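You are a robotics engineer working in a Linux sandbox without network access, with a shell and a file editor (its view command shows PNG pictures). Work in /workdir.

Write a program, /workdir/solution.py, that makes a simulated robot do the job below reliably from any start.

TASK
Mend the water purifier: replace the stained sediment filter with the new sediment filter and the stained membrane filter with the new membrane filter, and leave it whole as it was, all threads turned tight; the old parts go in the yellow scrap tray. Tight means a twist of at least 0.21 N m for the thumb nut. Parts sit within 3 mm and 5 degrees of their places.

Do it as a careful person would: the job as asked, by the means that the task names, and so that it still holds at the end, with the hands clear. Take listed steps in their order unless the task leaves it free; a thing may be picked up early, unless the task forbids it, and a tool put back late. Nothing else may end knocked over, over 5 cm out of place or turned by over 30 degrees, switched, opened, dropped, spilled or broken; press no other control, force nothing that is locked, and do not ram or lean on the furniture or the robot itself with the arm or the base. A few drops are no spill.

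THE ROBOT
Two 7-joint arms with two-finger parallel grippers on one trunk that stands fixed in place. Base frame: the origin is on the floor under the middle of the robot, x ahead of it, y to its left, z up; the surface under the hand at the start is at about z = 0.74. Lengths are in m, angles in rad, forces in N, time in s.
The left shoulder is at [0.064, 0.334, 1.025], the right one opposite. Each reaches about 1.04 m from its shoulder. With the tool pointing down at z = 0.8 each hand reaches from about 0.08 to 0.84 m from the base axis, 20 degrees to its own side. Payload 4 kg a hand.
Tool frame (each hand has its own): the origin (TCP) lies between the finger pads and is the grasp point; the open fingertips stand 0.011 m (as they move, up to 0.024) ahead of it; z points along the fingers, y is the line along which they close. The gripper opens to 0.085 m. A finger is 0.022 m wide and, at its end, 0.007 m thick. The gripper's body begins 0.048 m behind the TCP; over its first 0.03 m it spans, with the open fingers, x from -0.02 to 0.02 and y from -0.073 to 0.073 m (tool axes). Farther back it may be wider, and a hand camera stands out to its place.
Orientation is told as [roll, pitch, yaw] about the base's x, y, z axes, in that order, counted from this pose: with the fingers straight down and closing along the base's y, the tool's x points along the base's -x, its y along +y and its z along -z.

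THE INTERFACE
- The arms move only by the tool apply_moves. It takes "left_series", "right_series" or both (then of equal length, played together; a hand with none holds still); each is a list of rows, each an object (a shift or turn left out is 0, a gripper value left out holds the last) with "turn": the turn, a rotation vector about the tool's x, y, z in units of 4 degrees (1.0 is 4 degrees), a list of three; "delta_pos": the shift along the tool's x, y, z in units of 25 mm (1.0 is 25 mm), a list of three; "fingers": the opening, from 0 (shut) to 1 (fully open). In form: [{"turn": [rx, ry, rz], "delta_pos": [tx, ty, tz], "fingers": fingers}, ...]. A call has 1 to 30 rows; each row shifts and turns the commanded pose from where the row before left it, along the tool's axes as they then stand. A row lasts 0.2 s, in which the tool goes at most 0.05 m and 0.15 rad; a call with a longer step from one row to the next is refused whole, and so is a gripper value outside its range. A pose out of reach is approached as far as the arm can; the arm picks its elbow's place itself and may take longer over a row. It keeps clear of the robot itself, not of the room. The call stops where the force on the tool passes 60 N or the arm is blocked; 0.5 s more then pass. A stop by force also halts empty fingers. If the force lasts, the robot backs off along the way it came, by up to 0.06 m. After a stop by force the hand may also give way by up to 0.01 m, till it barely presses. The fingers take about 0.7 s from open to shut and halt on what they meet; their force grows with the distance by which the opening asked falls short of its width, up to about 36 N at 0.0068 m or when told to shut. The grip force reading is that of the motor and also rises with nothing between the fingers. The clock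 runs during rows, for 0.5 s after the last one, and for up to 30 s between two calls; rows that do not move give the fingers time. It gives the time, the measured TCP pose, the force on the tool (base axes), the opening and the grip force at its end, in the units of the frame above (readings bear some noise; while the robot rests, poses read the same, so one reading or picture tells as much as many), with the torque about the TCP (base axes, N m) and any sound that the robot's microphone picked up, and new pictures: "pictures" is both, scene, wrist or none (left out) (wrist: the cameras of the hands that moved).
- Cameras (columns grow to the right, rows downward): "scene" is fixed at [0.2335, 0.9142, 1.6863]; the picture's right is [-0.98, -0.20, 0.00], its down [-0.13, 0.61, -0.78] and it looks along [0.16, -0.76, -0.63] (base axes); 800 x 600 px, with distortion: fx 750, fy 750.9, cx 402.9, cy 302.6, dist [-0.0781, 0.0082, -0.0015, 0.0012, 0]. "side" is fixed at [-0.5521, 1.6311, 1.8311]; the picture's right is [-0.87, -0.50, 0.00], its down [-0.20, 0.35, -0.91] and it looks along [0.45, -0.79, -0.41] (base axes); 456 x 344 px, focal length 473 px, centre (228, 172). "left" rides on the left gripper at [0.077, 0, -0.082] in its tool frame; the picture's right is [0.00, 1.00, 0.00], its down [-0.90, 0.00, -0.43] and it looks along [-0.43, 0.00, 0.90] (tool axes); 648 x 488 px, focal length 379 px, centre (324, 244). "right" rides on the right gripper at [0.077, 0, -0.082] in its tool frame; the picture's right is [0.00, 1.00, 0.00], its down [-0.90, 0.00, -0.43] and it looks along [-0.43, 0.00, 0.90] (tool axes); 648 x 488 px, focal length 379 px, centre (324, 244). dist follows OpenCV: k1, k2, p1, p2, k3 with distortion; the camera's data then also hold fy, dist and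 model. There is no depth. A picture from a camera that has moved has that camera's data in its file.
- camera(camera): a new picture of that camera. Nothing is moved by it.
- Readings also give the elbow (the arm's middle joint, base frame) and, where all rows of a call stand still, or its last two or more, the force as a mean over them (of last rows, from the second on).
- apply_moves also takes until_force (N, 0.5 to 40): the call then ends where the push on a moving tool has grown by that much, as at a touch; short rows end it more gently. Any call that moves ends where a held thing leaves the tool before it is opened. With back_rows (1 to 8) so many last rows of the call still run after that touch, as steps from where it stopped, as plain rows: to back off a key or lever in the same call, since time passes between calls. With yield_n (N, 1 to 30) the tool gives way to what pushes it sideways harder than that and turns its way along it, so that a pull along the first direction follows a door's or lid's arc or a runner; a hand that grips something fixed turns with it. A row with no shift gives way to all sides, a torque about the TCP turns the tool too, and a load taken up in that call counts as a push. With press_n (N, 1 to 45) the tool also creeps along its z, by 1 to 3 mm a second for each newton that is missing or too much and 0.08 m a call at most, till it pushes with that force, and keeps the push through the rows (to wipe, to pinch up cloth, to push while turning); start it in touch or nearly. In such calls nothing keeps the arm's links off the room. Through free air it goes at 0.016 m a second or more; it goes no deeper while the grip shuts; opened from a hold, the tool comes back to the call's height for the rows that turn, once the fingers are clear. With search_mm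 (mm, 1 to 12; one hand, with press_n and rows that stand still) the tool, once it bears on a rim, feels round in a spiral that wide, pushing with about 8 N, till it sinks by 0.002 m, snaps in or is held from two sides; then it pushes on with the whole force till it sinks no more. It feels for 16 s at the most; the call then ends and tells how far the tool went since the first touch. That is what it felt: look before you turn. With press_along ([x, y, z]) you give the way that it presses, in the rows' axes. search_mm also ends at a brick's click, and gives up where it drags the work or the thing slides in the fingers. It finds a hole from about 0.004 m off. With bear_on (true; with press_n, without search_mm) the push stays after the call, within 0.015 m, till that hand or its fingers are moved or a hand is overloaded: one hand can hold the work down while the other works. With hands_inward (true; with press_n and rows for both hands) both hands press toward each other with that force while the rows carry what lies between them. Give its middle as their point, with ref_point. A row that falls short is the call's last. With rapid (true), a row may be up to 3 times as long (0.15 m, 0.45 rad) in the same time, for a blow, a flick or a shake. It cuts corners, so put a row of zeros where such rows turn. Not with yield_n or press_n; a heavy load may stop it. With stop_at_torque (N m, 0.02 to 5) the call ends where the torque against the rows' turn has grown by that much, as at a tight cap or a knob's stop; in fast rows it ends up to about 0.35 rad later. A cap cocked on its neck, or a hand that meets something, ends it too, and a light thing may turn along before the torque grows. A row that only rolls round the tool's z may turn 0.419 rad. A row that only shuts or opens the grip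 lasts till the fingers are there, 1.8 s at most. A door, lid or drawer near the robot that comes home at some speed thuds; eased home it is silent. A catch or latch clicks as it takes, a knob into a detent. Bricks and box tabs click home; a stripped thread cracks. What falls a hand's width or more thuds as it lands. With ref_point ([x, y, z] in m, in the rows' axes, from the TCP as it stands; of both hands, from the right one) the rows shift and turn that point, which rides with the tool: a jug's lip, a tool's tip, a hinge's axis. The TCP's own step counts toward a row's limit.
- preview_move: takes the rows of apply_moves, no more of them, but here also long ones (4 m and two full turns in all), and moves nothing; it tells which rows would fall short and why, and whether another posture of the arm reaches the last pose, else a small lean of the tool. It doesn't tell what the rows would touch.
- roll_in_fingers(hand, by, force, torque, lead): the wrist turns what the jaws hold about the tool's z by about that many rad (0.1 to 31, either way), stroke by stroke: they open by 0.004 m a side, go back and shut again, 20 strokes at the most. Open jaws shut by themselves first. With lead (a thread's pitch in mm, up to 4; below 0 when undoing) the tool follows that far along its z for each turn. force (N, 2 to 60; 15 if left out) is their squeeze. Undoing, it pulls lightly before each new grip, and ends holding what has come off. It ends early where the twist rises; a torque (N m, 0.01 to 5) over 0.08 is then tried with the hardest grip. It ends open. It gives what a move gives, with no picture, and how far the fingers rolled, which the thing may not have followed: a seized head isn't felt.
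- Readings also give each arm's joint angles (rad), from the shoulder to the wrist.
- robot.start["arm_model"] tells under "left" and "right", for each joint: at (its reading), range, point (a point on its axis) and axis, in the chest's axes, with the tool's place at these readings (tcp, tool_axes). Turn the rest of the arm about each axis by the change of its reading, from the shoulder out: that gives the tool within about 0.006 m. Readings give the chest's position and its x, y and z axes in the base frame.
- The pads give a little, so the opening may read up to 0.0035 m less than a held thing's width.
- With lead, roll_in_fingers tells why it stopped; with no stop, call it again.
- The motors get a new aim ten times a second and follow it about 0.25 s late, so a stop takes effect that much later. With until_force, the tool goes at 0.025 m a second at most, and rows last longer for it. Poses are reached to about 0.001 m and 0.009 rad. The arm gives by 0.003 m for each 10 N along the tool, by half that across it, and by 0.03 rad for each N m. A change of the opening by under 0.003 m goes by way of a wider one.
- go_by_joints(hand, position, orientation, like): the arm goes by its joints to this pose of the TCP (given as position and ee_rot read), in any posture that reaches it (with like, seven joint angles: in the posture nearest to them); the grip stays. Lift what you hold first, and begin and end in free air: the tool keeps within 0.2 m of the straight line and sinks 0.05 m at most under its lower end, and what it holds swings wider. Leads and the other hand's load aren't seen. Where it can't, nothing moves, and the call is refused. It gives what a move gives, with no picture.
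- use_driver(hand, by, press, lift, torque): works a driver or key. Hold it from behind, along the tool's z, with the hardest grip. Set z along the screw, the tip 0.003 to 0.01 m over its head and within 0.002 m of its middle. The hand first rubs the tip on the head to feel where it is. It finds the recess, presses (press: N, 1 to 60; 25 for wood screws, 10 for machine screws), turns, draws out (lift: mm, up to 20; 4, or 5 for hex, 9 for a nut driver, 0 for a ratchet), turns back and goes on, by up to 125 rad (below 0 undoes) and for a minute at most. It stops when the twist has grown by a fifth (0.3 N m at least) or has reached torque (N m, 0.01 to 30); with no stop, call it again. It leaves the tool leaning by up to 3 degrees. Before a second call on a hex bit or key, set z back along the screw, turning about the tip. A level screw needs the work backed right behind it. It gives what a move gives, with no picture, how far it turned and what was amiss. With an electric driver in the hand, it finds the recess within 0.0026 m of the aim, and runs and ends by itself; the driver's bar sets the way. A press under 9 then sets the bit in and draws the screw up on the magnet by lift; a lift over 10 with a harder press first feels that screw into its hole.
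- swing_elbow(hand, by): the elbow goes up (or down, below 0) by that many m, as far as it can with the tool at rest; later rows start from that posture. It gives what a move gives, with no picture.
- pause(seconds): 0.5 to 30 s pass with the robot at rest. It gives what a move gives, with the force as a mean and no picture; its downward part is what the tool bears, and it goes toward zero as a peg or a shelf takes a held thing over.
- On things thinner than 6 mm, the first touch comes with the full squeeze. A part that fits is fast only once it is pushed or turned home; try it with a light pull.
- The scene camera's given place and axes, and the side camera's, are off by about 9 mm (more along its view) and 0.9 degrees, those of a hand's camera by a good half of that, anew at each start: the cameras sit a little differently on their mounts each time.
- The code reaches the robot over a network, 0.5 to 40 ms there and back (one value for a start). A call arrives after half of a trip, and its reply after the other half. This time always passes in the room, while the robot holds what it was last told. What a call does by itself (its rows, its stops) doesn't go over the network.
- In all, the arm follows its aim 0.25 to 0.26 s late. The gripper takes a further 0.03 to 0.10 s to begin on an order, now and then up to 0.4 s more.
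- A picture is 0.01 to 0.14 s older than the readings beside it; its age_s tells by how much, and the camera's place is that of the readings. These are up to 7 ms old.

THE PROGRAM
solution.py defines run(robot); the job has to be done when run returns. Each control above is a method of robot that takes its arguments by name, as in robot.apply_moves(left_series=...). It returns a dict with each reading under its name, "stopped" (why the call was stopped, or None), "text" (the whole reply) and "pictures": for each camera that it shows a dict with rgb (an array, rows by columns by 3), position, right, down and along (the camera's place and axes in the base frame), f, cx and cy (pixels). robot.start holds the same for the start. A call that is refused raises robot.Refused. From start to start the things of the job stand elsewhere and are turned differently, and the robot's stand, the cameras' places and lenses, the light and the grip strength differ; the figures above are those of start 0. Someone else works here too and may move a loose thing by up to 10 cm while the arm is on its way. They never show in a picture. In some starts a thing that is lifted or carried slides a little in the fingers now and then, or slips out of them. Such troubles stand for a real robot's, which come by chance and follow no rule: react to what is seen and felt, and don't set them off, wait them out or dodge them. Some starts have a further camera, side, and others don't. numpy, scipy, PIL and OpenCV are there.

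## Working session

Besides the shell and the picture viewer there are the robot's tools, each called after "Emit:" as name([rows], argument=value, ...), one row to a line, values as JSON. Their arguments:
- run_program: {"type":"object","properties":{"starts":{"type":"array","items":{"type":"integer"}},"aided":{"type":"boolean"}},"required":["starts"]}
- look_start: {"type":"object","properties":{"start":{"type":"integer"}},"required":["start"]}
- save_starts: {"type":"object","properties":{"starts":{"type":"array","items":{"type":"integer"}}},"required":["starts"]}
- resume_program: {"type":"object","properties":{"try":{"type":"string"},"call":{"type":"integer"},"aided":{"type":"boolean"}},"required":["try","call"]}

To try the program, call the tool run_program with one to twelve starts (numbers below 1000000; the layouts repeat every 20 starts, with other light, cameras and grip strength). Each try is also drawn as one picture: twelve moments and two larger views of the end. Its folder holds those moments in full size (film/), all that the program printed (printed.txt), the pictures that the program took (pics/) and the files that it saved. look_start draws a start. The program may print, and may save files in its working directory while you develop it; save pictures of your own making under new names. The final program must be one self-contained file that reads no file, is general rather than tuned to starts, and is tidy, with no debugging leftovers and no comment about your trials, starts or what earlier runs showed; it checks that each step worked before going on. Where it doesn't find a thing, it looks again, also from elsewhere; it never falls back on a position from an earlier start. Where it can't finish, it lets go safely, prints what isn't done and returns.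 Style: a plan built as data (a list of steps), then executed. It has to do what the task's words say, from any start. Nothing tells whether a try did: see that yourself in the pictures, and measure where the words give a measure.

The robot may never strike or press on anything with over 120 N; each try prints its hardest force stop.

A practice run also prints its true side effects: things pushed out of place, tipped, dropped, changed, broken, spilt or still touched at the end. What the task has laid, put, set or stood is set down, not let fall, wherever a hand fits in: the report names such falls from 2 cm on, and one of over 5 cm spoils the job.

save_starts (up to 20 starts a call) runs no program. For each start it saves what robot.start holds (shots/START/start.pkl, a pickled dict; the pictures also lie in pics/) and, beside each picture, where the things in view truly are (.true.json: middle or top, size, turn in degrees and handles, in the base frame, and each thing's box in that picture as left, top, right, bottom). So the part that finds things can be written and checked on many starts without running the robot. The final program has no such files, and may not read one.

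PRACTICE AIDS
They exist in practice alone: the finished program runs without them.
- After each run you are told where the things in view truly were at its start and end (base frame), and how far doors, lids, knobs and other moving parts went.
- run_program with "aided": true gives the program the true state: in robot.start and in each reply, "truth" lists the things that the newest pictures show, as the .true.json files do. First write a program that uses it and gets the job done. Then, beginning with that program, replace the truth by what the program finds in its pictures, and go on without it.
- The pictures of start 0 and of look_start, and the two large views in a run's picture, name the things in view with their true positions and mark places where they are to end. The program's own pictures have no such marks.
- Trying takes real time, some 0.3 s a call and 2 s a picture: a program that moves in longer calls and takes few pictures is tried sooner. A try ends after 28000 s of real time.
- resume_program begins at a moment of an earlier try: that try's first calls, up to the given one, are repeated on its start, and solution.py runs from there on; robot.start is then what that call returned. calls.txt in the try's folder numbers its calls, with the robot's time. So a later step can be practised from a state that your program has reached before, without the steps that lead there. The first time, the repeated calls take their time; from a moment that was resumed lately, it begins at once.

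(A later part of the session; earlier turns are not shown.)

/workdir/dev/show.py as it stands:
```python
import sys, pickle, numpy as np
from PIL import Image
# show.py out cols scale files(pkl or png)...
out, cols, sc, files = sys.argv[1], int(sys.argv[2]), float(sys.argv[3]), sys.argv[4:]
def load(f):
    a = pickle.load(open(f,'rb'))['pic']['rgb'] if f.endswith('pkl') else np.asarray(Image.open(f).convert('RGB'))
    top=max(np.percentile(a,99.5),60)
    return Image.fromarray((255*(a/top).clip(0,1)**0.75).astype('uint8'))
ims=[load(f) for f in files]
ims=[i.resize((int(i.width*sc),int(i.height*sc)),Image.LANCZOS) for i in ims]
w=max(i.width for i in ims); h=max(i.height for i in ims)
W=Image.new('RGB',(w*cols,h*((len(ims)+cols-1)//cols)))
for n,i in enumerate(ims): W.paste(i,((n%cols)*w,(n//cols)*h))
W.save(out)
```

Emit:
run_program(starts=[0,1,2,3,4,5,6,7,8,9], aided=true)

```text
start 0: the program ran to its end; ended at 94 s after 31 calls; force stops 0; side effects: none; picture: runs/012_start0/film.png
truly, at the start (base frame, m): purifier base middle [0.449, -0.055, 0.829], turned -128.0 degrees; sediment filter middle [0.43, 0.191, 0.816], turned -139.0 degrees; carbon filter middle [0.473, -0.025, 0.846], turned -128.0 degrees; membrane filter middle [0.532, 0.203, 0.816], turned -15.0 degrees; polishing filter middle [0.379, -0.144, 0.846], turned -128.0 degrees; clamp plate middle [0.449, -0.055, 0.912], turned -128.0 degrees; link pipe middle [0.496, 0.005, 0.923], turned -128.0 degrees; link pipe middle [0.402, -0.115, 0.923], turned -128.0 degrees; thumb nut middle [0.548, 0.071, 0.914], turned -128.0 degrees; thumb nut middle [0.35, -0.181, 0.914], turned -128.0 degrees; stained sediment filter middle [0.52, 0.035, 0.846], turned -128.0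 degrees; stained membrane filter middle [0.426, -0.085, 0.846], turned -128.0 degrees; scrap top [0.482, -0.359, 0.744], turned -97.0 degrees; yellow scrap tray middle [0.482, -0.359, 0.762], turned -97.0 degrees
truly, at the end (base frame, m): purifier base middle [0.449, -0.055, 0.829], turned -128.0 degrees; sediment filter middle [0.43, 0.191, 0.816], turned -139.0 degrees; carbon filter middle [0.473, -0.025, 0.846], turned -128.0 degrees; membrane filter middle [0.532, 0.203, 0.816], turned -15.0 degrees; polishing filter middle [0.379, -0.144, 0.846], turned -128.0 degrees; clamp plate middle [0.449, -0.055, 0.912], turned -128.0 degrees; link pipe middle [0.496, 0.005, 0.923], turned -128.0 degrees; link pipe middle [0.402, -0.115, 0.923], turned -128.0 degrees; thumb nut middle [0.548, 0.071, 0.914], turned -128.0 degrees; stained sediment filter middle [0.52, 0.035, 0.846], turned -128.0 degrees; stained membrane filter middle [0.426, -0.085, 0.846], turned -128.0 degrees; purifier leaflet middle [0.742, 0.008, 0.873], turned -89.0 degrees; orange gas can middle [0.41, 0.425, 0.805], turned -90.0 degrees; green battery middle [0.355, 0.36, 0.765], turned -90.0 degrees; pot support middle [0.333, 0.535, 0.764], turned 0.0 degrees; gas knob middle [0.315, 0.425, 0.749], turned -20.0 degrees
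 jump dt 17.5 dq 5.82 ikerr 0.0 err [ 0.2  0.2 -0.3] q-like 0.01 [ 1.8  0.3  2.1  1.4 -0.3  1.9 -2.9] elb [ 0.05 -0.21  1.43] []
 jump dt 4.8 dq 1.58 ikerr 0.0 err [0.1 0.1 0.1] q-like 0.01 [-0.7  0.2 -1.6  1.3  0.2  1.9  2.3] elb [0.11 0.38 1.44] []
 jump dt 3.7 dq 1.19 ikerr 0.0 err [ 0.4  0.  -0.7] q-like 0.02 [ 0.2  0.6 -0.4  0.8  0.2  1.8  2.7] elb [0.31 0.29 1.36] []
 jump dt 17.1 dq 5.66 ikerr 0.0 err [ 0.2 -0.2 -0.2] q-like 0.02 [-2.   0.1 -1.9  1.5  0.1  1.7 -3. ] elb [0.02 0.38 1.44] []
 jump dt 3.8 dq 1.22 ikerr 0.0 err [ 0.2 -0.3 -1.1] q-like 0.02 [ 0.5  0.6  1.   0.9 -0.5  1.8 -2.9] elb [ 0.28 -0.21  1.36] []
 jump dt 16.2 dq 5.39 ikerr 0.0 err [ 0.3 -0.4  0. ] q-like 0.14 [ 1.4  0.3  0.9  1.1 -0.2  1.9  2.5] elb [ 0.09 -0.22  1.43] []
 jump dt 2.6 dq 0.71 ikerr 0.0 err [ 0.3  0.  -0.7] q-like 0.03 [ 0.6  0.7  0.4  0.6 -0.3  1.9  2.8] elb [ 0.29 -0.17  1.34] []
 jump dt 2.5 dq 0.67 ikerr 0.0 err [-0.3 -0.3  0.2] q-like 0.1 [ 1.   0.4  0.6  1.3 -0.2  1.5  2.7] elb [ 0.17 -0.2   1.41] []
 jump dt 5.2 dq 1.53 ikerr 0.0 err [-0.1  0.1  0. ] q-like 0.05 [ 1.   0.4  0.6  1.3 -0.2  1.5  1.2] elb [ 0.16 -0.19  1.4 ] []
 jump dt 5.3 dq 1.55 ikerr 0.0 err [0.  0.2 0.4] q-like 0.02 [ 1.   0.4  0.6  1.3 -0.2  1.5 -0.4] elb [ 0.16 -0.19  1.41] []
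 jump dt 5.2 dq 1.56 ikerr 0.0 err [ 0.4 -0.3  0.3] q-like 0.04 [ 1.   0.4  0.6  1.3 -0.2  1.5 -2. ] elb [ 0.16 -0.18  1.41] []
end t 93.9

start 1: the program ran to its end; ended at 93 s after 31 calls; force stops 0; side effects: none; picture: runs/012_start1/film.png
truly, at the start (base frame, m): purifier base middle [0.518, -0.078, 0.829], turned -156.0 degrees; sediment filter middle [0.366, 0.105, 0.816], turned 93.0 degrees; carbon filter middle [0.552, -0.063, 0.846], turned -156.0 degrees; membrane filter middle [0.513, 0.149, 0.816], turned -25.0 degrees; polishing filter middle [0.414, -0.124, 0.846], turned -156.0 degrees; clamp plate middle [0.518, -0.078, 0.912], turned -156.0 degrees; link pipe middle [0.587, -0.047, 0.923], turned -156.0 degrees; link pipe middle [0.448, -0.109, 0.923], turned -156.0 degrees; thumb nut middle [0.664, -0.013, 0.914], turned -156.0 degrees; thumb nut middle [0.371, -0.143, 0.914], turned -156.0 degrees; stained sediment filter middle [0.622, -0.032, 0.846], turned -156.0 degrees; stained membrane filter middle [0.483, -0.093, 0.846], turned -156.0 degrees; scrap top [0.489, -0.3, 0.744], turned -85.0 degrees; yellow scrap tray middle [0.489, -0.3, 0.762], turned -85.0 degrees
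truly, at the end (base frame, m): purifier base middle [0.518, -0.078, 0.829], turned -156.0 degrees; sediment filter middle [0.366, 0.105, 0.816], turned 93.0 degrees; carbon filter middle [0.552, -0.063, 0.846], turned -156.0 degrees; membrane filter middle [0.513, 0.149, 0.816], turned -25.0 degrees; polishing filter middle [0.414, -0.124, 0.846], turned -156.0 degrees; clamp plate middle [0.518, -0.078, 0.912], turned -156.0 degrees; link pipe middle [0.587, -0.047, 0.923], turned -156.0 degrees; link pipe middle [0.448, -0.109, 0.923], turned -156.0 degrees; thumb nut middle [0.664, -0.013, 0.914], turned -156.0 degrees; thumb nut middle [0.371, -0.143, 0.914], turned -156.0 degrees; stained sediment filter middle [0.622, -0.032, 0.846], turned -156.0 degrees; stained membrane filter middle [0.483, -0.093, 0.846], turned -156.0 degrees; yellow scrap tray middle [0.489, -0.3, 0.762], turned -85.0 degrees; purifier leaflet middle [0.836, -0.118, 0.873], turned -93.0 degrees; orange gas can middle [0.46, 0.425, 0.805], turned -90.0 degrees; green battery middle [0.405, 0.36, 0.765], turned -90.0 degrees
 jump dt 16.4 dq 5.42 ikerr 0.0 err [0.4 0.  0.2] q-like 0.01 [ 1.8  0.3  2.1  1.4 -0.3  1.9 -2.9] elb [ 0.05 -0.21  1.43] []
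 jump dt 4.7 dq 1.53 ikerr 0.0 err [-0.2 -0.2 -0.1] q-like 0.01 [-0.7  0.2 -1.6  1.3  0.2  1.9  2.3] elb [0.11 0.38 1.44] []
 jump dt 3.8 dq 1.19 ikerr 0.0 err [-0.1  0.  -0.5] q-like 0.02 [ 0.2  0.6 -0.4  0.8  0.2  1.8  2.7] elb [0.31 0.29 1.36] []
 jump dt 17.0 dq 5.65 ikerr 0.0 err [-0.3  0.1  0.5] q-like 0.01 [-2.   0.1 -1.9  1.5  0.1  1.7 -3. ] elb [0.02 0.38 1.44] []
 jump dt 3.9 dq 1.23 ikerr 0.0 err [-0.4  0.3 -0.3] q-like 0.02 [ 0.5  0.6  1.   0.9 -0.5  1.8 -2.9] elb [ 0.28 -0.21  1.37] []
 jump dt 16.2 dq 5.41 ikerr 0.0 err [0.2 0.3 0.3] q-like 0.11 [ 1.4  0.3  0.9  1.1 -0.2  1.9  2.5] elb [ 0.09 -0.22  1.43] []
 jump dt 2.7 dq 0.73 ikerr 0.0 err [ 0.5 -0.1 -0.4] q-like 0.04 [ 0.6  0.7  0.4  0.6 -0.3  1.9  2.8] elb [ 0.29 -0.17  1.35] []
 jump dt 2.0 dq 0.48 ikerr 0.0 err [ 0.  -0.3  0.2] q-like 0.09 [ 0.8  0.5  0.5  1.1 -0.3  1.6  2.8] elb [ 0.23 -0.19  1.38] []
 jump dt 5.3 dq 1.54 ikerr 0.0 err [0.1 0.1 0.4] q-like 0.03 [ 0.8  0.5  0.5  1.1 -0.3  1.6  1.3] elb [ 0.22 -0.18  1.39] []
 jump dt 5.2 dq 1.56 ikerr 0.0 err [-0.1 -0.4 -0.3] q-like 0.02 [ 0.8  0.5  0.5  1.1 -0.3  1.6 -0.3] elb [ 0.22 -0.19  1.39] []
 jump dt 5.3 dq 1.56 ikerr 0.0 err [ 0.  -0.2  0.1] q-like 0.0 [ 0.8  0.5  0.5  1.1 -0.3  1.6 -1.9] elb [ 0.22 -0.18  1.39] []
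end t 92.5

start 2: the program ran to its end; ended at 93 s after 31 calls; force stops 0; side effects: none; picture: runs/012_start2/film.png
truly, at the start (base frame, m): purifier base middle [0.42, -0.062, 0.829], turned -86.0 degrees; sediment filter middle [0.584, -0.053, 0.816], turned -85.0 degrees; carbon filter middle [0.417, -0.024, 0.846], turned -86.0 degrees; membrane filter middle [0.607, 0.123, 0.816], turned -86.0 degrees; polishing filter middle [0.428, -0.175, 0.846], turned -86.0 degrees; clamp plate middle [0.42, -0.062, 0.912], turned -86.0 degrees; link pipe middle [0.414, 0.014, 0.923], turned -86.0 degrees; link pipe middle [0.426, -0.137, 0.923], turned -86.0 degrees; thumb nut middle [0.407, 0.098, 0.914], turned -86.0 degrees; thumb nut middle [0.432, -0.221, 0.914], turned -86.0 degrees; stained sediment filter middle [0.411, 0.052, 0.846], turned -86.0 degrees; stained membrane filter middle [0.423, -0.099, 0.846], turned -86.0 degrees; scrap top [0.434, -0.374, 0.744], turned -99.0 degrees
truly, at the end (base frame, m): purifier base middle [0.42, -0.062, 0.829], turned -86.0 degrees; sediment filter middle [0.584, -0.053, 0.816], turned -85.0 degrees; carbon filter middle [0.417, -0.024, 0.846], turned -86.0 degrees; membrane filter middle [0.607, 0.123, 0.816], turned -86.0 degrees; polishing filter middle [0.428, -0.175, 0.846], turned -86.0 degrees; clamp plate middle [0.42, -0.062, 0.912], turned -86.0 degrees; link pipe middle [0.414, 0.014, 0.923], turned -86.0 degrees; link pipe middle [0.426, -0.137, 0.923], turned -86.0 degrees; thumb nut middle [0.407, 0.098, 0.914], turned -86.0 degrees; thumb nut middle [0.432, -0.221, 0.914], turned -86.0 degrees; stained sediment filter middle [0.411, 0.052, 0.846], turned -86.0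 degrees; stained membrane filter middle [0.423, -0.099, 0.846], turned -86.0 degrees; scrap top [0.434, -0.374, 0.744], turned -99.0 degrees; orange gas can middle [0.46, 0.425, 0.805], turned -90.0 degrees; green battery middle [0.405, 0.36, 0.765], turned -90.0 degrees; gas knob middle [0.365, 0.425, 0.749], turned -20.0 degrees
 jump dt 16.4 dq 5.44 ikerr 0.0 err [ 0.2  0.  -0.5] q-like 0.0 [ 1.8  0.3  2.1  1.4 -0.3  1.9 -2.9] elb [ 0.05 -0.21  1.43] ['head pan, tilt: [-0.216, 0.977]']
 jump dt 4.5 dq 1.48 ikerr 0.0 err [ 0.  -0.2 -0.4] q-like 0.01 [-0.7  0.2 -1.6  1.3  0.2  1.9  2.3] elb [0.11 0.38 1.44] ['head pan, tilt: [-0.216, 0.977]']
 jump dt 3.8 dq 1.19 ikerr 0.0 err [ 0.1 -0.2 -0.4] q-like 0.02 [ 0.2  0.6 -0.4  0.8  0.2  1.8  2.7] elb [0.31 0.29 1.36] ['head pan, tilt: [-0.216, 0.977]']
 jump dt 17.1 dq 5.66 ikerr 0.0 err [-0.3  0.1  0.1] q-like 0.02 [-2.   0.1 -1.9  1.5  0.1  1.7 -3. ] elb [0.02 0.38 1.44] ['head pan, tilt: [-0.216, 0.977]']
 jump dt 3.8 dq 1.23 ikerr 0.0 err [ 0.1 -0.2 -0.2] q-like 0.02 [ 0.5  0.6  1.   0.9 -0.5  1.8 -2.9] elb [ 0.28 -0.21  1.36] ['head pan, tilt: [-0.216, 0.977]']
 jump dt 16.2 dq 5.4 ikerr 0.0 err [ 0.1 -0.1  0.2] q-like 0.09 [ 1.4  0.3  0.9  1.1 -0.2  1.9  2.5] elb [ 0.09 -0.22  1.43] ['head pan, tilt: [-0.216, 0.977]']
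 jump dt 2.7 dq 0.75 ikerr 0.0 err [-0.2  0.2  0.2] q-like 0.06 [ 0.6  0.7  0.4  0.6 -0.3  1.9  2.8] elb [ 0.28 -0.17  1.35] ['head pan, tilt: [-0.216, 0.977]']
 jump dt 2.7 dq 0.77 ikerr 0.0 err [-0.5  0.3  0.4] q-like 0.09 [ 1.1  0.4  0.7  1.4 -0.2  1.5  2.7] elb [ 0.14 -0.2   1.41] ['head pan, tilt: [-0.216, 0.977]']
 jump dt 5.2 dq 1.54 ikerr 0.0 err [ 0.1 -0.2  0.4] q-like 0.04 [ 1.1  0.4  0.7  1.4 -0.2  1.5  1.2] elb [ 0.13 -0.19  1.41] ['head pan, tilt: [-0.216, 0.977]']
 jump dt 5.3 dq 1.58 ikerr 0.0 err [ 0.  -0.3  0.6] q-like 0.03 [ 1.1  0.4  0.7  1.4 -0.2  1.5 -0.4] elb [ 0.14 -0.19  1.42] ['head pan, tilt: [-0.216, 0.977]']
 jump dt 5.3 dq 1.57 ikerr 0.0 err [ 0.  -0.5  0.3] q-like 0.02 [ 1.1  0.4  0.7  1.4 -0.2  1.5 -2. ] elb [ 0.13 -0.19  1.42] ['head pan, tilt: [-0.216, 0.977]']
end t 93.3

start 3: the program ran to its end; ended at 79 s after 31 calls; force stops 0; side effects: none; picture: runs/012_start3/film.png
truly, at the start (base frame, m): purifier base middle [0.463, -0.13, 0.829], turned -131.0 degrees; sediment filter middle [0.257, -0.034, 0.816], turned 173.0 degrees; carbon filter middle [0.488, -0.101, 0.846], turned -131.0 degrees; membrane filter middle [0.304, 0.128, 0.816], turned -134.0 degrees; polishing filter middle [0.389, -0.216, 0.846], turned -131.0 degrees; clamp plate middle [0.463, -0.13, 0.912], turned -131.0 degrees; link pipe middle [0.513, -0.072, 0.923], turned -131.0 degrees; link pipe middle [0.414, -0.187, 0.923], turned -131.0 degrees; thumb nut middle [0.568, -0.008, 0.914], turned -131.0 degrees; thumb nut middle [0.359, -0.251, 0.914], turned -131.0 degrees; stained sediment filter middle [0.538, -0.043, 0.846], turned -131.0 degrees; stained membrane filter middle [0.439, -0.158, 0.846], turned -131.0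 degrees; scrap top [0.467, -0.42, 0.744], turned -95.0 degrees; black can cover middle [0.5, 0.255, 0.762], turned -90.0 degrees; blue lock grip middle [0.375, 0.24, 0.752], turned -90.0 degrees; yellow scrap tray middle [0.467, -0.42, 0.762], turned -95.0 degrees
truly, at the end (base frame, m): purifier base middle [0.463, -0.13, 0.829], turned -131.0 degrees; sediment filter middle [0.257, -0.034, 0.816], turned 173.0 degrees; carbon filter middle [0.488, -0.101, 0.846], turned -131.0 degrees; membrane filter middle [0.304, 0.128, 0.816], turned -134.0 degrees; polishing filter middle [0.389, -0.216, 0.846], turned -131.0 degrees; clamp plate middle [0.463, -0.13, 0.912], turned -131.0 degrees; link pipe middle [0.513, -0.072, 0.923], turned -131.0 degrees; link pipe middle [0.414, -0.187, 0.923], turned -131.0 degrees; thumb nut middle [0.568, -0.008, 0.914], turned -131.0 degrees; thumb nut middle [0.359, -0.251, 0.914], turned -131.0 degrees; stained sediment filter middle [0.538, -0.043, 0.846], turned -131.0 degrees; stained membrane filter middle [0.439, -0.158, 0.846], turned -131.0 degrees; orange gas can middle [0.36, 0.375, 0.805], turned -90.0 degrees; purifier leaflet middle [0.765, -0.083, 0.873], turned -94.0 degrees; pot support middle [0.283, 0.485, 0.764], turned 0.0 degrees; green battery middle [0.305, 0.31, 0.765], turned -90.0 degrees
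 jump dt 2.5 dq 0.65 ikerr 0.0 err [-0.1 -0.3  0.2] q-like 0.02 [ 1.8  0.3  2.1  1.4 -0.3  1.9 -2.9] elb [ 0.05 -0.21  1.43] []
 jump dt 4.0 dq 1.28 ikerr 0.0 err [ 0.2 -0.2  0.1] q-like 0.02 [-0.7  0.2 -1.6  1.3  0.2  1.9  2.3] elb [0.11 0.39 1.44] []
 jump dt 3.8 dq 1.2 ikerr 0.0 err [-0.3  0.3 -0.5] q-like 0.02 [ 0.2  0.6 -0.4  0.8  0.2  1.8  2.7] elb [0.31 0.29 1.36] []
 jump dt 17.1 dq 5.66 ikerr 0.0 err [0.  0.2 0. ] q-like 0.02 [-2.   0.1 -1.9  1.5  0.1  1.7 -3. ] elb [0.02 0.38 1.44] []
 jump dt 3.9 dq 1.24 ikerr 0.0 err [-0.1 -0.2  0.1] q-like 0.02 [ 0.5  0.6  1.   0.9 -0.5  1.8 -2.9] elb [ 0.28 -0.22  1.37] []
 jump dt 16.3 dq 5.43 ikerr 0.0 err [0.1 0.1 0.4] q-like 0.1 [ 1.5  0.3  1.   1.1 -0.3  1.9  2.5] elb [ 0.09 -0.21  1.43] []
 jump dt 2.7 dq 0.77 ikerr 0.0 err [ 0.5 -0.1 -0.3] q-like 0.01 [ 0.6  0.7  0.4  0.6 -0.3  1.8  2.8] elb [ 0.28 -0.17  1.35] []
 jump dt 2.6 dq 0.76 ikerr 0.0 err [-0.1  0.5  0.1] q-like 0.1 [ 0.9  0.4  0.7  1.4 -0.2  1.5  2.9] elb [ 0.16 -0.22  1.42] []
 jump dt 5.2 dq 1.54 ikerr 0.0 err [0.2 0.  0. ] q-like 0.01 [ 0.9  0.4  0.7  1.4 -0.2  1.5  1.3] elb [ 0.16 -0.21  1.42] []
 jump dt 5.3 dq 1.58 ikerr 0.0 err [-0.4  0.2 -0.1] q-like 0.04 [ 0.9  0.4  0.7  1.4 -0.2  1.5 -0.2] elb [ 0.16 -0.21  1.41] []
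 jump dt 5.3 dq 1.56 ikerr 0.0 err [0.  0.1 0.1] q-like 0.02 [ 0.9  0.4  0.7  1.4 -0.2  1.5 -1.8] elb [ 0.16 -0.21  1.42] []
end t 78.8

start 4: the program ran to its end; ended at 93 s after 31 calls; force stops 0; side effects: none; picture: runs/012_start4/film.png
truly, at the start (base frame, m): purifier base middle [0.52, -0.16, 0.829], turned -105.0 degrees; sediment filter middle [0.364, -0.157, 0.816], turned -22.0 degrees; carbon filter middle [0.53, -0.123, 0.846], turned -105.0 degrees; membrane filter middle [0.33, -0.006, 0.816], turned 20.0 degrees; polishing filter middle [0.49, -0.27, 0.846], turned -105.0 degrees; clamp plate middle [0.52, -0.16, 0.912], turned -105.0 degrees; link pipe middle [0.54, -0.086, 0.923], turned -105.0 degrees; link pipe middle [0.5, -0.233, 0.923], turned -105.0 degrees; thumb nut middle [0.562, -0.005, 0.914], turned -105.0 degrees; thumb nut middle [0.478, -0.314, 0.914], turned -105.0 degrees; stained sediment filter middle [0.55, -0.05, 0.846], turned -105.0 degrees; stained membrane filter middle [0.51, -0.196, 0.846], turned -105.0 degrees; scrap top [0.484, -0.456, 0.744], turned -83.0 degrees; purifier leaflet middle [0.752, -0.117, 0.873], turned -85.0 degrees; black can cover middle [0.5, 0.205, 0.762], turned -90.0 degrees; blue lock grip middle [0.375, 0.19, 0.752], turned -90.0 degrees
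truly, at the end (base frame, m): purifier base middle [0.52, -0.16, 0.829], turned -105.0 degrees; sediment filter middle [0.364, -0.157, 0.816], turned -22.0 degrees; carbon filter middle [0.53, -0.123, 0.846], turned -105.0 degrees; membrane filter middle [0.33, -0.006, 0.816], turned 20.0 degrees; polishing filter middle [0.49, -0.27, 0.846], turned -105.0 degrees; clamp plate middle [0.52, -0.16, 0.912], turned -105.0 degrees; link pipe middle [0.54, -0.086, 0.923], turned -105.0 degrees; link pipe middle [0.5, -0.233, 0.923], turned -105.0 degrees; thumb nut middle [0.562, -0.005, 0.914], turned -105.0 degrees; thumb nut middle [0.478, -0.314, 0.914], turned -105.0 degrees; stained sediment filter middle [0.55, -0.05, 0.846], turned -105.0 degrees; stained membrane filter middle [0.51, -0.196, 0.846], turned -105.0 degrees; scrap top [0.484, -0.456, 0.744], turned -83.0 degrees; purifier leaflet middle [0.752, -0.117, 0.873], turned -85.0 degrees; orange gas can middle [0.36, 0.325, 0.805], turned -90.0 degrees; pot support middle [0.283, 0.435, 0.764], turned 0.0 degrees
 jump dt 16.5 dq 5.49 ikerr 0.0 err [-0.6 -0.1 -0.3] q-like 0.04 [ 1.7  0.3  2.1  1.4 -0.3  1.9 -2.9] elb [ 0.06 -0.19  1.42] []
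 jump dt 4.3 dq 1.36 ikerr 0.0 err [-0.2  0.4  0.5] q-like 0.01 [-0.7  0.2 -1.6  1.3  0.2  1.9  2.3] elb [0.11 0.38 1.44] []
 jump dt 3.8 dq 1.19 ikerr 0.0 err [-0.1 -0.6  0. ] q-like 0.03 [ 0.2  0.6 -0.4  0.8  0.2  1.8  2.7] elb [0.31 0.29 1.37] []
 jump dt 17.1 dq 5.66 ikerr 0.0 err [-0.5  0.  -0.3] q-like 0.01 [-2.   0.1 -1.9  1.5  0.1  1.7 -3. ] elb [0.02 0.38 1.44] []
 jump dt 3.7 dq 1.17 ikerr 0.0 err [ 0.3  0.1 -0.2] q-like 0.03 [ 0.5  0.6  1.1  0.9 -0.6  1.8 -2.9] elb [ 0.28 -0.2   1.36] []
 jump dt 16.2 dq 5.4 ikerr 0.0 err [ 0.   0.3 -0.2] q-like 0.11 [ 1.5  0.3  1.   1.1 -0.3  1.9  2.5] elb [ 0.09 -0.21  1.43] []
 jump dt 2.8 dq 0.78 ikerr 0.0 err [ 0.  -0.5 -0.9] q-like 0.02 [ 0.6  0.7  0.4  0.6 -0.3  1.9  2.8] elb [ 0.28 -0.17  1.35] []
 jump dt 2.3 dq 0.61 ikerr 0.0 err [0.1 0.3 0. ] q-like 0.07 [ 0.7  0.5  0.5  1.2 -0.2  1.5  3. ] elb [ 0.21 -0.23  1.4 ] []
 jump dt 5.1 dq 1.48 ikerr 0.0 err [-0.1  0.2  0. ] q-like 0.0 [ 0.8  0.5  0.7  1.2 -0.3  1.5  1.5] elb [ 0.21 -0.2   1.4 ] []
 jump dt 5.3 dq 1.57 ikerr 0.0 err [-0.1 -0.3 -0.2] q-like 0.01 [ 0.8  0.5  0.7  1.2 -0.3  1.5 -0.1] elb [ 0.21 -0.2   1.4 ] []
 jump dt 5.4 dq 1.58 ikerr 0.0 err [-0.2  0.1  0.1] q-like 0.01 [ 0.8  0.5  0.7  1.2 -0.3  1.5 -1.7] elb [ 0.21 -0.2   1.4 ] []
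end t 92.6

start 5: the program ran to its end; ended at 93 s after 31 calls; force stops 0; side effects: none; picture: runs/012_start5/film.png
truly, at the start (base frame, m): purifier base middle [0.491, -0.079, 0.829], turned -97.0 degrees; sediment filter middle [0.41, 0.231, 0.816], turned 1.0 degrees; carbon filter middle [0.495, -0.041, 0.846], turned -97.0 degrees; membrane filter middle [0.593, 0.203, 0.816], turned -111.0 degrees; polishing filter middle [0.477, -0.192, 0.846], turned -97.0 degrees; clamp plate middle [0.491, -0.079, 0.912], turned -97.0 degrees; link pipe middle [0.499, -0.003, 0.923], turned -97.0 degrees; link pipe middle [0.482, -0.154, 0.923], turned -97.0 degrees; thumb nut middle [0.509, 0.08, 0.914], turned -97.0 degrees; thumb nut middle [0.472, -0.238, 0.914], turned -97.0 degrees; stained sediment filter middle [0.504, 0.034, 0.846], turned -97.0 degrees; stained membrane filter middle [0.486, -0.116, 0.846], turned -97.0 degrees; scrap top [0.485, -0.368, 0.744], turned -83.0 degrees; yellow scrap tray middle [0.485, -0.368, 0.762], turned -83.0 degrees; black can cover middle [0.55, 0.305, 0.762], turned -90.0 degrees; yellow spark button middle [0.33, 0.295, 0.753], turned -90.0 degrees
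truly, at the end (base frame, m): purifier base middle [0.491, -0.079, 0.829], turned -97.0 degrees; sediment filter middle [0.41, 0.231, 0.816], turned 1.0 degrees; carbon filter middle [0.495, -0.041, 0.846], turned -97.0 degrees; membrane filter middle [0.593, 0.203, 0.816], turned -111.0 degrees; polishing filter middle [0.477, -0.192, 0.846], turned -97.0 degrees; clamp plate middle [0.491, -0.079, 0.912], turned -97.0 degrees; link pipe middle [0.499, -0.003, 0.923], turned -97.0 degrees; link pipe middle [0.482, -0.154, 0.923], turned -97.0 degrees; thumb nut middle [0.509, 0.08, 0.914], turned -97.0 degrees; thumb nut middle [0.472, -0.238, 0.914], turned -97.0 degrees; stained sediment filter middle [0.504, 0.034, 0.846], turned -97.0 degrees; stained membrane filter middle [0.486, -0.116, 0.846], turned -97.0 degrees; scrap top [0.485, -0.368, 0.744], turned -83.0 degrees; purifier leaflet middle [0.754, -0.119, 0.873], turned -78.0 degrees; orange gas can middle [0.41, 0.425, 0.805], turned -90.0 degrees; green battery middle [0.355, 0.36, 0.765], turned -90.0 degrees
 jump dt 16.7 dq 5.52 ikerr 0.0 err [-0.1  0.3 -0.1] q-like 0.01 [ 1.8  0.3  2.1  1.4 -0.3  1.9 -2.9] elb [ 0.05 -0.2   1.43] []
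 jump dt 4.0 dq 1.27 ikerr 0.0 err [-0.3  0.   0.2] q-like 0.01 [-0.7  0.2 -1.6  1.3  0.2  1.9  2.3] elb [0.11 0.38 1.44] []
 jump dt 3.8 dq 1.19 ikerr 0.0 err [-0.4  0.  -0.3] q-like 0.01 [ 0.2  0.6 -0.4  0.8  0.2  1.8  2.7] elb [0.31 0.29 1.36] []
 jump dt 17.1 dq 5.66 ikerr 0.0 err [ 0.4  0.3 -0.1] q-like 0.02 [-2.   0.1 -1.9  1.5  0.1  1.7 -3. ] elb [0.02 0.38 1.44] []
 jump dt 3.9 dq 1.23 ikerr 0.0 err [ 0.5  0.4 -0.5] q-like 0.01 [ 0.5  0.6  1.   0.9 -0.5  1.8 -2.9] elb [ 0.28 -0.21  1.36] []
 jump dt 16.2 dq 5.4 ikerr 0.0 err [-0.3 -0.1 -0.3] q-like 0.13 [ 1.4  0.3  0.9  1.1 -0.2  1.9  2.5] elb [ 0.09 -0.22  1.43] []
 jump dt 2.7 dq 0.72 ikerr 0.0 err [0.5 0.3 0.3] q-like 0.04 [ 0.6  0.7  0.4  0.6 -0.3  1.9  2.8] elb [ 0.28 -0.17  1.35] []
 jump dt 2.2 dq 0.58 ikerr 0.0 err [-0.4 -0.7  1. ] q-like 0.08 [ 0.9  0.5  0.6  1.2 -0.3  1.5  2.8] elb [ 0.2 -0.2  1.4] []
 jump dt 5.2 dq 1.54 ikerr 0.0 err [0.3 0.3 0. ] q-like 0.03 [ 0.9  0.5  0.6  1.2 -0.3  1.5  1.2] elb [ 0.2  -0.18  1.39] []
 jump dt 5.4 dq 1.58 ikerr 0.0 err [ 0.5 -0.1  0.2] q-like 0.03 [ 0.9  0.5  0.6  1.2 -0.3  1.5 -0.3] elb [ 0.2  -0.19  1.4 ] []
 jump dt 5.2 dq 1.57 ikerr 0.0 err [-0.2  0.  -0.5] q-like 0.03 [ 0.9  0.5  0.6  1.2 -0.3  1.5 -1.9] elb [ 0.2  -0.18  1.4 ] []
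end t 92.8

start 6: the program ran to its end; ended at 91 s after 31 calls; force stops 0; side effects: none; picture: runs/012_start6/film.png
truly, at the start (base frame, m): purifier base middle [0.57, -0.176, 0.829], turned -58.0 degrees; sediment filter middle [0.365, -0.027, 0.816], turned -127.0 degrees; carbon filter middle [0.549, -0.144, 0.846], turned -58.0 degrees; membrane filter middle [0.599, 0.056, 0.816], turned -176.0 degrees; polishing filter middle [0.63, -0.272, 0.846], turned -58.0 degrees; clamp plate middle [0.57, -0.176, 0.912], turned -58.0 degrees; link pipe middle [0.529, -0.112, 0.923], turned -58.0 degrees; link pipe middle [0.61, -0.24, 0.923], turned -58.0 degrees; thumb nut middle [0.484, -0.041, 0.914], turned -58.0 degrees; thumb nut middle [0.655, -0.311, 0.914], turned -58.0 degrees; stained sediment filter middle [0.509, -0.08, 0.846], turned -58.0 degrees; stained membrane filter middle [0.59, -0.208, 0.846], turned -58.0 degrees; scrap top [0.535, -0.459, 0.744], turned -96.0 degrees; black can cover middle [0.6, 0.205, 0.762], turned -90.0 degrees; blue lock grip middle [0.475, 0.19, 0.752], turned -90.0 degrees; yellow spark button middle [0.38, 0.195, 0.753], turned -90.0 degrees
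truly, at the end (base frame, m): purifier base middle [0.57, -0.176, 0.829], turned -58.0 degrees; sediment filter middle [0.365, -0.027, 0.816], turned -127.0 degrees; carbon filter middle [0.549, -0.144, 0.846], turned -58.0 degrees; membrane filter middle [0.599, 0.056, 0.816], turned -176.0 degrees; polishing filter middle [0.63, -0.272, 0.846], turned -58.0 degrees; clamp plate middle [0.57, -0.176, 0.912], turned -58.0 degrees; link pipe middle [0.529, -0.112, 0.923], turned -58.0 degrees; link pipe middle [0.61, -0.24, 0.923], turned -58.0 degrees; thumb nut middle [0.484, -0.041, 0.914], turned -58.0 degrees; thumb nut middle [0.655, -0.311, 0.914], turned -58.0 degrees; stained sediment filter middle [0.509, -0.08, 0.846], turned -58.0 degrees; stained membrane filter middle [0.59, -0.208, 0.846], turned -58.0 degrees; scrap top [0.535, -0.459, 0.744], turned -96.0 degrees; purifier leaflet middle [0.839, -0.12, 0.873], turned -87.0 degrees; orange gas can middle [0.46, 0.325, 0.805], turned -90.0 degrees; pot support middle [0.383, 0.435, 0.764], turned 0.0 degrees
 jump dt 16.5 dq 5.51 ikerr 0.0 err [-0.5 -0.2  0.2] q-like 0.04 [ 1.7  0.3  2.1  1.4 -0.3  1.9 -2.9] elb [ 0.06 -0.19  1.42] ['head pan, tilt: [-0.269, 0.916]']
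 jump dt 3.7 dq 1.14 ikerr 0.0 err [-0.3  0.   0.1] q-like 0.01 [-0.7  0.2 -1.6  1.3  0.2  1.9  2.3] elb [0.11 0.38 1.44] ['head pan, tilt: [-0.269, 0.916]']
 jump dt 3.7 dq 1.19 ikerr 0.0 err [ 0.1  0.1 -0.6] q-like 0.02 [ 0.2  0.6 -0.4  0.8  0.2  1.8  2.7] elb [0.31 0.29 1.36] ['head pan, tilt: [-0.269, 0.916]']
 jump dt 17.1 dq 5.66 ikerr 0.0 err [ 0.1 -0.1  0.5] q-like 0.01 [-2.   0.1 -1.9  1.5  0.1  1.7 -3. ] elb [0.02 0.38 1.44] ['head pan, tilt: [-0.269, 0.916]']
 jump dt 3.6 dq 1.15 ikerr 0.0 err [0.1 0.1 0.2] q-like 0.04 [ 0.5  0.6  1.1  0.9 -0.6  1.8 -2.9] elb [ 0.28 -0.2   1.35] ['head pan, tilt: [-0.269, 0.916]']
 jump dt 16.2 dq 5.39 ikerr 0.0 err [0.1 0.3 0.1] q-like 0.12 [ 1.5  0.3  1.   1.1 -0.3  1.9  2.5] elb [ 0.09 -0.22  1.43] ['head pan, tilt: [-0.269, 0.916]']
 jump dt 2.7 dq 0.77 ikerr 0.0 err [-0.3  0.2  0.1] q-like 0.04 [ 0.6  0.7  0.4  0.6 -0.3  1.9  2.8] elb [ 0.28 -0.17  1.34] ['head pan, tilt: [-0.269, 0.916]']
 jump dt 1.9 dq 0.42 ikerr 0.0 err [ 0.1 -0.6  0.6] q-like 0.04 [ 0.5  0.6  0.3  1.  -0.2  1.6  3. ] elb [ 0.26 -0.23  1.38] ['head pan, tilt: [-0.269, 0.916]']
 jump dt 5.0 dq 1.5 ikerr 0.0 err [0.6 0.3 0. ] q-like 0.02 [ 0.6  0.6  0.6  1.1 -0.3  1.6  1.5] elb [ 0.26 -0.21  1.38] ['head pan, tilt: [-0.269, 0.916]']
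 jump dt 5.3 dq 1.57 ikerr 0.0 err [0.2 0.4 0.1] q-like 0.02 [ 0.6  0.6  0.6  1.1 -0.3  1.6 -0.1] elb [ 0.26 -0.21  1.38] ['head pan, tilt: [-0.269, 0.916]']
 jump dt 5.2 dq 1.57 ikerr 0.0 err [0.  0.1 0.3] q-like 0.01 [ 0.6  0.6  0.6  1.1 -0.3  1.6 -1.6] elb [ 0.26 -0.21  1.37] ['head pan, tilt: [-0.269, 0.916]']
end t 90.9

start 7: the program ran to its end; ended at 79 s after 31 calls; force stops 0; side effects: none; picture: runs/012_start7/film.png
truly, at the start (base frame, m): purifier base middle [0.479, -0.105, 0.829], turned -131.0 degrees; sediment filter middle [0.467, 0.116, 0.816], turned 9.0 degrees; carbon filter middle [0.504, -0.076, 0.846], turned -131.0 degrees; membrane filter middle [0.507, 0.203, 0.816], turned -37.0 degrees; polishing filter middle [0.405, -0.191, 0.846], turned -131.0 degrees; clamp plate middle [0.479, -0.105, 0.912], turned -131.0 degrees; link pipe middle [0.528, -0.047, 0.923], turned -131.0 degrees; link pipe middle [0.429, -0.163, 0.923], turned -131.0 degrees; thumb nut middle [0.583, 0.016, 0.914], turned -131.0 degrees; thumb nut middle [0.375, -0.226, 0.914], turned -131.0 degrees; stained sediment filter middle [0.553, -0.018, 0.846], turned -131.0 degrees; stained membrane filter middle [0.454, -0.134, 0.846], turned -131.0 degrees; scrap top [0.425, -0.392, 0.744], turned -92.0 degrees; purifier leaflet middle [0.788, 0.084, 0.873], turned -87.0 degrees; black can cover middle [0.55, 0.305, 0.762], turned -90.0 degrees; yellow scrap tray middle [0.425, -0.392, 0.762], turned -92.0 degrees
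truly, at the end (base frame, m): purifier base middle [0.479, -0.105, 0.829], turned -131.0 degrees; sediment filter middle [0.467, 0.116, 0.816], turned 9.0 degrees; carbon filter middle [0.504, -0.076, 0.846], turned -131.0 degrees; membrane filter middle [0.507, 0.203, 0.816], turned -37.0 degrees; polishing filter middle [0.405, -0.191, 0.846], turned -131.0 degrees; clamp plate middle [0.479, -0.105, 0.912], turned -131.0 degrees; link pipe middle [0.528, -0.047, 0.923], turned -131.0 degrees; link pipe middle [0.429, -0.163, 0.923], turned -131.0 degrees; thumb nut middle [0.583, 0.016, 0.914], turned -131.0 degrees; thumb nut middle [0.375, -0.226, 0.914], turned -131.0 degrees; stained sediment filter middle [0.553, -0.018, 0.846], turned -131.0 degrees; stained membrane filter middle [0.454, -0.134, 0.846], turned -131.0 degrees; scrap top [0.425, -0.392, 0.744], turned -92.0 degrees; orange gas can middle [0.41, 0.425, 0.805], turned -90.0 degrees; green battery middle [0.355, 0.36, 0.765], turned -90.0 degrees; pot support middle [0.333, 0.535, 0.764], turned 0.0 degrees
 jump dt 3.5 dq 1.09 ikerr 0.0 err [ 0.5 -0.2 -0.3] q-like 0.01 [ 1.8  0.3  2.1  1.4 -0.3  1.9 -2.9] elb [ 0.05 -0.21  1.43] []
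 jump dt 4.1 dq 1.31 ikerr 0.0 err [-0.5 -0.4  0.3] q-like 0.01 [-0.7  0.2 -1.6  1.3  0.2  1.9  2.3] elb [0.11 0.38 1.44] []
 jump dt 3.8 dq 1.19 ikerr 0.0 err [-0.1  0.2 -0.2] q-like 0.02 [ 0.2  0.6 -0.4  0.8  0.2  1.8  2.7] elb [0.31 0.29 1.36] []
 jump dt 17.0 dq 5.66 ikerr 0.0 err [-0.1  0.4  0.4] q-like 0.03 [-2.   0.1 -1.9  1.5  0.1  1.7 -3. ] elb [0.02 0.38 1.44] []
 jump dt 3.9 dq 1.25 ikerr 0.0 err [-0.2 -0.2  0.3] q-like 0.02 [ 0.5  0.6  1.   0.9 -0.5  1.8 -2.9] elb [ 0.28 -0.21  1.37] []
 jump dt 16.2 dq 5.4 ikerr 0.0 err [-0.1  0.1 -0.2] q-like 0.11 [ 1.4  0.3  0.9  1.  -0.2  1.9  2.5] elb [ 0.09 -0.22  1.43] []
 jump dt 2.6 dq 0.71 ikerr 0.0 err [ 0.5  0.2 -0.5] q-like 0.06 [ 0.6  0.7  0.4  0.6 -0.3  1.9  2.8] elb [ 0.28 -0.18  1.34] []
 jump dt 2.5 dq 0.68 ikerr 0.0 err [ 0.5 -0.2  0.7] q-like 0.08 [ 0.9  0.4  0.6  1.3 -0.2  1.5  2.9] elb [ 0.18 -0.2   1.41] []
 jump dt 5.2 dq 1.54 ikerr 0.0 err [-0.2  0.1 -0.2] q-like 0.01 [ 0.9  0.4  0.6  1.3 -0.2  1.5  1.3] elb [ 0.18 -0.2   1.41] []
 jump dt 5.2 dq 1.58 ikerr 0.0 err [ 0.1 -0.4 -0.2] q-like 0.01 [ 0.9  0.4  0.6  1.3 -0.2  1.5 -0.3] elb [ 0.18 -0.2   1.41] []
 jump dt 5.2 dq 1.57 ikerr 0.0 err [ 0.3 -0.1 -0.1] q-like 0.02 [ 0.9  0.4  0.6  1.3 -0.2  1.5 -1.8] elb [ 0.18 -0.19  1.41] []
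end t 79.3

start 8: the program ran to its end; ended at 92 s after 31 calls; force stops 0; side effects: none; picture: runs/012_start8/film.png
truly, at the start (base frame, m): purifier base middle [0.432, -0.001, 0.829], turned -87.0 degrees; sediment filter middle [0.273, 0.015, 0.816], turned 71.0 degrees; carbon filter middle [0.429, 0.037, 0.846], turned -87.0 degrees; membrane filter middle [0.598, -0.09, 0.816], turned 170.0 degrees; polishing filter middle [0.438, -0.115, 0.846], turned -87.0 degrees; clamp plate middle [0.432, -0.001, 0.912], turned -87.0 degrees; link pipe middle [0.427, 0.075, 0.923], turned -87.0 degrees; link pipe middle [0.436, -0.077, 0.923], turned -87.0 degrees; thumb nut middle [0.422, 0.159, 0.914], turned -87.0 degrees; thumb nut middle [0.441, -0.161, 0.914], turned -87.0 degrees; stained sediment filter middle [0.425, 0.113, 0.846], turned -87.0 degrees; stained membrane filter middle [0.434, -0.039, 0.846], turned -87.0 degrees; scrap top [0.48, -0.36, 0.744], turned -100.0 degrees; blue lock grip middle [0.425, 0.29, 0.752], turned -90.0 degrees; black can cover middle [0.55, 0.305, 0.762], turned -90.0 degrees; yellow spark button middle [0.33, 0.295, 0.753], turned -90.0 degrees
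truly, at the end (base frame, m): purifier base middle [0.432, -0.001, 0.829], turned -87.0 degrees; sediment filter middle [0.273, 0.015, 0.816], turned 71.0 degrees; carbon filter middle [0.429, 0.037, 0.846], turned -87.0 degrees; membrane filter middle [0.598, -0.09, 0.816], turned 170.0 degrees; polishing filter middle [0.438, -0.115, 0.846], turned -87.0 degrees; clamp plate middle [0.432, -0.001, 0.912], turned -87.0 degrees; link pipe middle [0.427, 0.075, 0.923], turned -87.0 degrees; link pipe middle [0.436, -0.077, 0.923], turned -87.0 degrees; thumb nut middle [0.422, 0.159, 0.914], turned -87.0 degrees; thumb nut middle [0.441, -0.161, 0.914], turned -87.0 degrees; stained sediment filter middle [0.425, 0.113, 0.846], turned -87.0 degrees; stained membrane filter middle [0.434, -0.039, 0.846], turned -87.0 degrees; scrap top [0.48, -0.36, 0.744], turned -100.0 degrees; orange gas can middle [0.41, 0.425, 0.805], turned -90.0 degrees; green battery middle [0.355, 0.36, 0.765], turned -90.0 degrees; pot support middle [0.333, 0.535, 0.764], turned 0.0 degrees
 jump dt 16.4 dq 5.42 ikerr 0.0 err [ 0.5 -0.1  0.1] q-like 0.01 [ 1.8  0.3  2.1  1.4 -0.3  1.9 -2.9] elb [ 0.05 -0.21  1.43] []
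 jump dt 3.4 dq 1.03 ikerr 0.0 err [-0.3 -0.4 -0.2] q-like 0.02 [-0.7  0.2 -1.6  1.3  0.2  1.9  2.3] elb [0.11 0.39 1.44] []
 jump dt 3.8 dq 1.2 ikerr 0.0 err [ 0.  -0.1 -0.6] q-like 0.01 [ 0.2  0.6 -0.4  0.8  0.2  1.8  2.7] elb [0.31 0.29 1.36] []
 jump dt 17.0 dq 5.66 ikerr 0.0 err [-0.5 -0.2 -0.2] q-like 0.02 [-2.   0.1 -1.9  1.5  0.1  1.7 -3. ] elb [0.02 0.38 1.44] []
 jump dt 4.0 dq 1.23 ikerr 0.0 err [-0.4  0.1 -0.2] q-like 0.02 [ 0.5  0.6  1.   0.9 -0.5  1.8 -2.9] elb [ 0.28 -0.21  1.37] []
 jump dt 16.2 dq 5.41 ikerr 0.0 err [ 0.  -0.6  0. ] q-like 0.1 [ 1.4  0.3  0.9  1.1 -0.2  1.9  2.5] elb [ 0.09 -0.22  1.43] []
 jump dt 2.7 dq 0.72 ikerr 0.0 err [-0.2 -0.1 -0.1] q-like 0.03 [ 0.6  0.7  0.4  0.6 -0.3  1.8  2.7] elb [ 0.28 -0.18  1.35] []
 jump dt 2.3 dq 0.59 ikerr 0.0 err [0.1 0.  0.2] q-like 0.08 [ 1.   0.5  0.6  1.2 -0.2  1.5  2.6] elb [ 0.17 -0.17  1.4 ] []
 jump dt 5.2 dq 1.54 ikerr 0.0 err [-0.1 -0.4 -0.4] q-like 0.04 [ 1.   0.5  0.6  1.2 -0.2  1.5  1. ] elb [ 0.17 -0.17  1.4 ] []
 jump dt 5.2 dq 1.56 ikerr 0.0 err [-0.6  0.  -0.1] q-like 0.03 [ 1.   0.5  0.6  1.2 -0.2  1.5 -0.5] elb [ 0.17 -0.17  1.4 ] []
 jump dt 5.3 dq 1.56 ikerr 0.0 err [-0.3  0.   0.3] q-like 0.03 [ 1.   0.5  0.6  1.2 -0.2  1.5 -2.1] elb [ 0.16 -0.16  1.4 ] []
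end t 91.6

start 9: the program ran to its end; ended at 81 s after 31 calls; force stops 0; side effects: none; picture: runs/012_start9/film.png
truly, at the start (base frame, m): purifier base middle [0.413, -0.071, 0.829], turned -59.0 degrees; sediment filter middle [0.354, 0.172, 0.816], turned -88.0 degrees; carbon filter middle [0.393, -0.038, 0.846], turned -59.0 degrees; membrane filter middle [0.46, 0.204, 0.816], turned 21.0 degrees; polishing filter middle [0.473, -0.168, 0.846], turned -59.0 degrees; clamp plate middle [0.413, -0.071, 0.912], turned -59.0 degrees; link pipe middle [0.374, -0.006, 0.923], turned -59.0 degrees; link pipe middle [0.453, -0.135, 0.923], turned -59.0 degrees; thumb nut middle [0.33, 0.066, 0.914], turned -59.0 degrees; thumb nut middle [0.497, -0.207, 0.914], turned -59.0 degrees; stained sediment filter middle [0.354, 0.027, 0.846], turned -59.0 degrees; stained membrane filter middle [0.433, -0.103, 0.846], turned -59.0 degrees; scrap top [0.488, -0.367, 0.744], turned -102.0 degrees; yellow scrap tray middle [0.488, -0.367, 0.762], turned -102.0 degrees; yellow spark button middle [0.33, 0.295, 0.753], turned -90.0 degrees; blue lock grip middle [0.425, 0.29, 0.752], turned -90.0 degrees
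truly, at the end (base frame, m): purifier base middle [0.413, -0.071, 0.829], turned -59.0 degrees; sediment filter middle [0.354, 0.172, 0.816], turned -88.0 degrees; carbon filter middle [0.393, -0.038, 0.846], turned -59.0 degrees; membrane filter middle [0.46, 0.204, 0.816], turned 21.0 degrees; polishing filter middle [0.473, -0.168, 0.846], turned -59.0 degrees; clamp plate middle [0.413, -0.071, 0.912], turned -59.0 degrees; link pipe middle [0.374, -0.006, 0.923], turned -59.0 degrees; link pipe middle [0.453, -0.135, 0.923], turned -59.0 degrees; thumb nut middle [0.33, 0.066, 0.914], turned -59.0 degrees; thumb nut middle [0.497, -0.207, 0.914], turned -59.0 degrees; stained sediment filter middle [0.354, 0.027, 0.846], turned -59.0 degrees; stained membrane filter middle [0.433, -0.103, 0.846], turned -59.0 degrees; scrap top [0.488, -0.367, 0.744], turned -102.0 degrees; orange gas can middle [0.41, 0.425, 0.805], turned -90.0 degrees; green battery middle [0.355, 0.36, 0.765], turned -90.0 degrees; pot support middle [0.333, 0.535, 0.764], turned 0.0 degrees
 jump dt 4.1 dq 1.32 ikerr 0.0 err [0.3 0.5 0.4] q-like 0.01 [ 1.8  0.3  2.1  1.4 -0.3  1.9 -2.9] elb [ 0.05 -0.21  1.43] ['head pan, tilt: [-0.253, 1.03]']
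 jump dt 4.9 dq 1.62 ikerr 0.0 err [ 0.1 -0.3  0.1] q-like 0.01 [-0.7  0.2 -1.6  1.3  0.2  1.9  2.3] elb [0.11 0.38 1.44] ['head pan, tilt: [-0.253, 1.03]']
 jump dt 3.8 dq 1.19 ikerr 0.0 err [ 0.4  0.  -0.3] q-like 0.04 [ 0.2  0.6 -0.4  0.8  0.2  1.8  2.7] elb [0.31 0.29 1.36] ['head pan, tilt: [-0.253, 1.03]']
 jump dt 17.0 dq 5.65 ikerr 0.0 err [0.  0.2 0. ] q-like 0.01 [-2.   0.1 -1.9  1.5  0.1  1.7 -3. ] elb [0.03 0.38 1.44] ['head pan, tilt: [-0.253, 1.03]']
 jump dt 3.9 dq 1.24 ikerr 0.0 err [ 0.2 -0.1  0. ] q-like 0.02 [ 0.5  0.6  1.   0.9 -0.5  1.8 -2.9] elb [ 0.28 -0.21  1.36] ['head pan, tilt: [-0.253, 1.03]']
 jump dt 16.2 dq 5.41 ikerr 0.0 err [-0.3  0.  -0.3] q-like 0.09 [ 1.4  0.3  0.9  1.1 -0.2  1.9  2.5] elb [ 0.09 -0.22  1.43] ['head pan, tilt: [-0.253, 1.03]']
 jump dt 2.6 dq 0.73 ikerr 0.0 err [ 0.  -0.3  0. ] q-like 0.04 [ 0.6  0.7  0.4  0.6 -0.3  1.8  2.7] elb [ 0.28 -0.17  1.34] ['head pan, tilt: [-0.253, 1.03]']
 jump dt 2.8 dq 0.8 ikerr 0.0 err [-0.2  0.1  0.5] q-like 0.03 [ 1.1  0.3  0.7  1.4 -0.2  1.5  2.7] elb [ 0.13 -0.2   1.42] ['head pan, tilt: [-0.253, 1.03]']
 jump dt 5.3 dq 1.56 ikerr 0.0 err [0.3 0.1 0.4] q-like 0.04 [ 1.1  0.3  0.7  1.4 -0.2  1.5  1.2] elb [ 0.13 -0.19  1.42] ['head pan, tilt: [-0.253, 1.03]']
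 jump dt 5.3 dq 1.59 ikerr 0.0 err [0.1 0.2 0.1] q-like 0.04 [ 1.1  0.3  0.7  1.4 -0.2  1.5 -0.4] elb [ 0.13 -0.2   1.42] ['head pan, tilt: [-0.253, 1.03]']
 jump dt 5.2 dq 1.57 ikerr 0.0 err [-0.6  0.2  0.1] q-like 0.01 [ 1.1  0.3  0.7  1.4 -0.2  1.5 -2. ] elb [ 0.13 -0.2   1.42] ['head pan, tilt: [-0.253, 1.03]']
end t 81.1
```

```bash
cd /workdir; s=6; python3 dev/show.py pics/m1.png 3 1.0 runs/012_start$s/shot_{R1,R3,L1,R2,R4,L2,C0,C1,C2}.pkl; ls runs/012_start6/pics | head -8
```

```text
000_left.json
000_left.png
000_right.json
000_right.png
000_scene.json
000_scene.png
000_side.json
000_side.png
```

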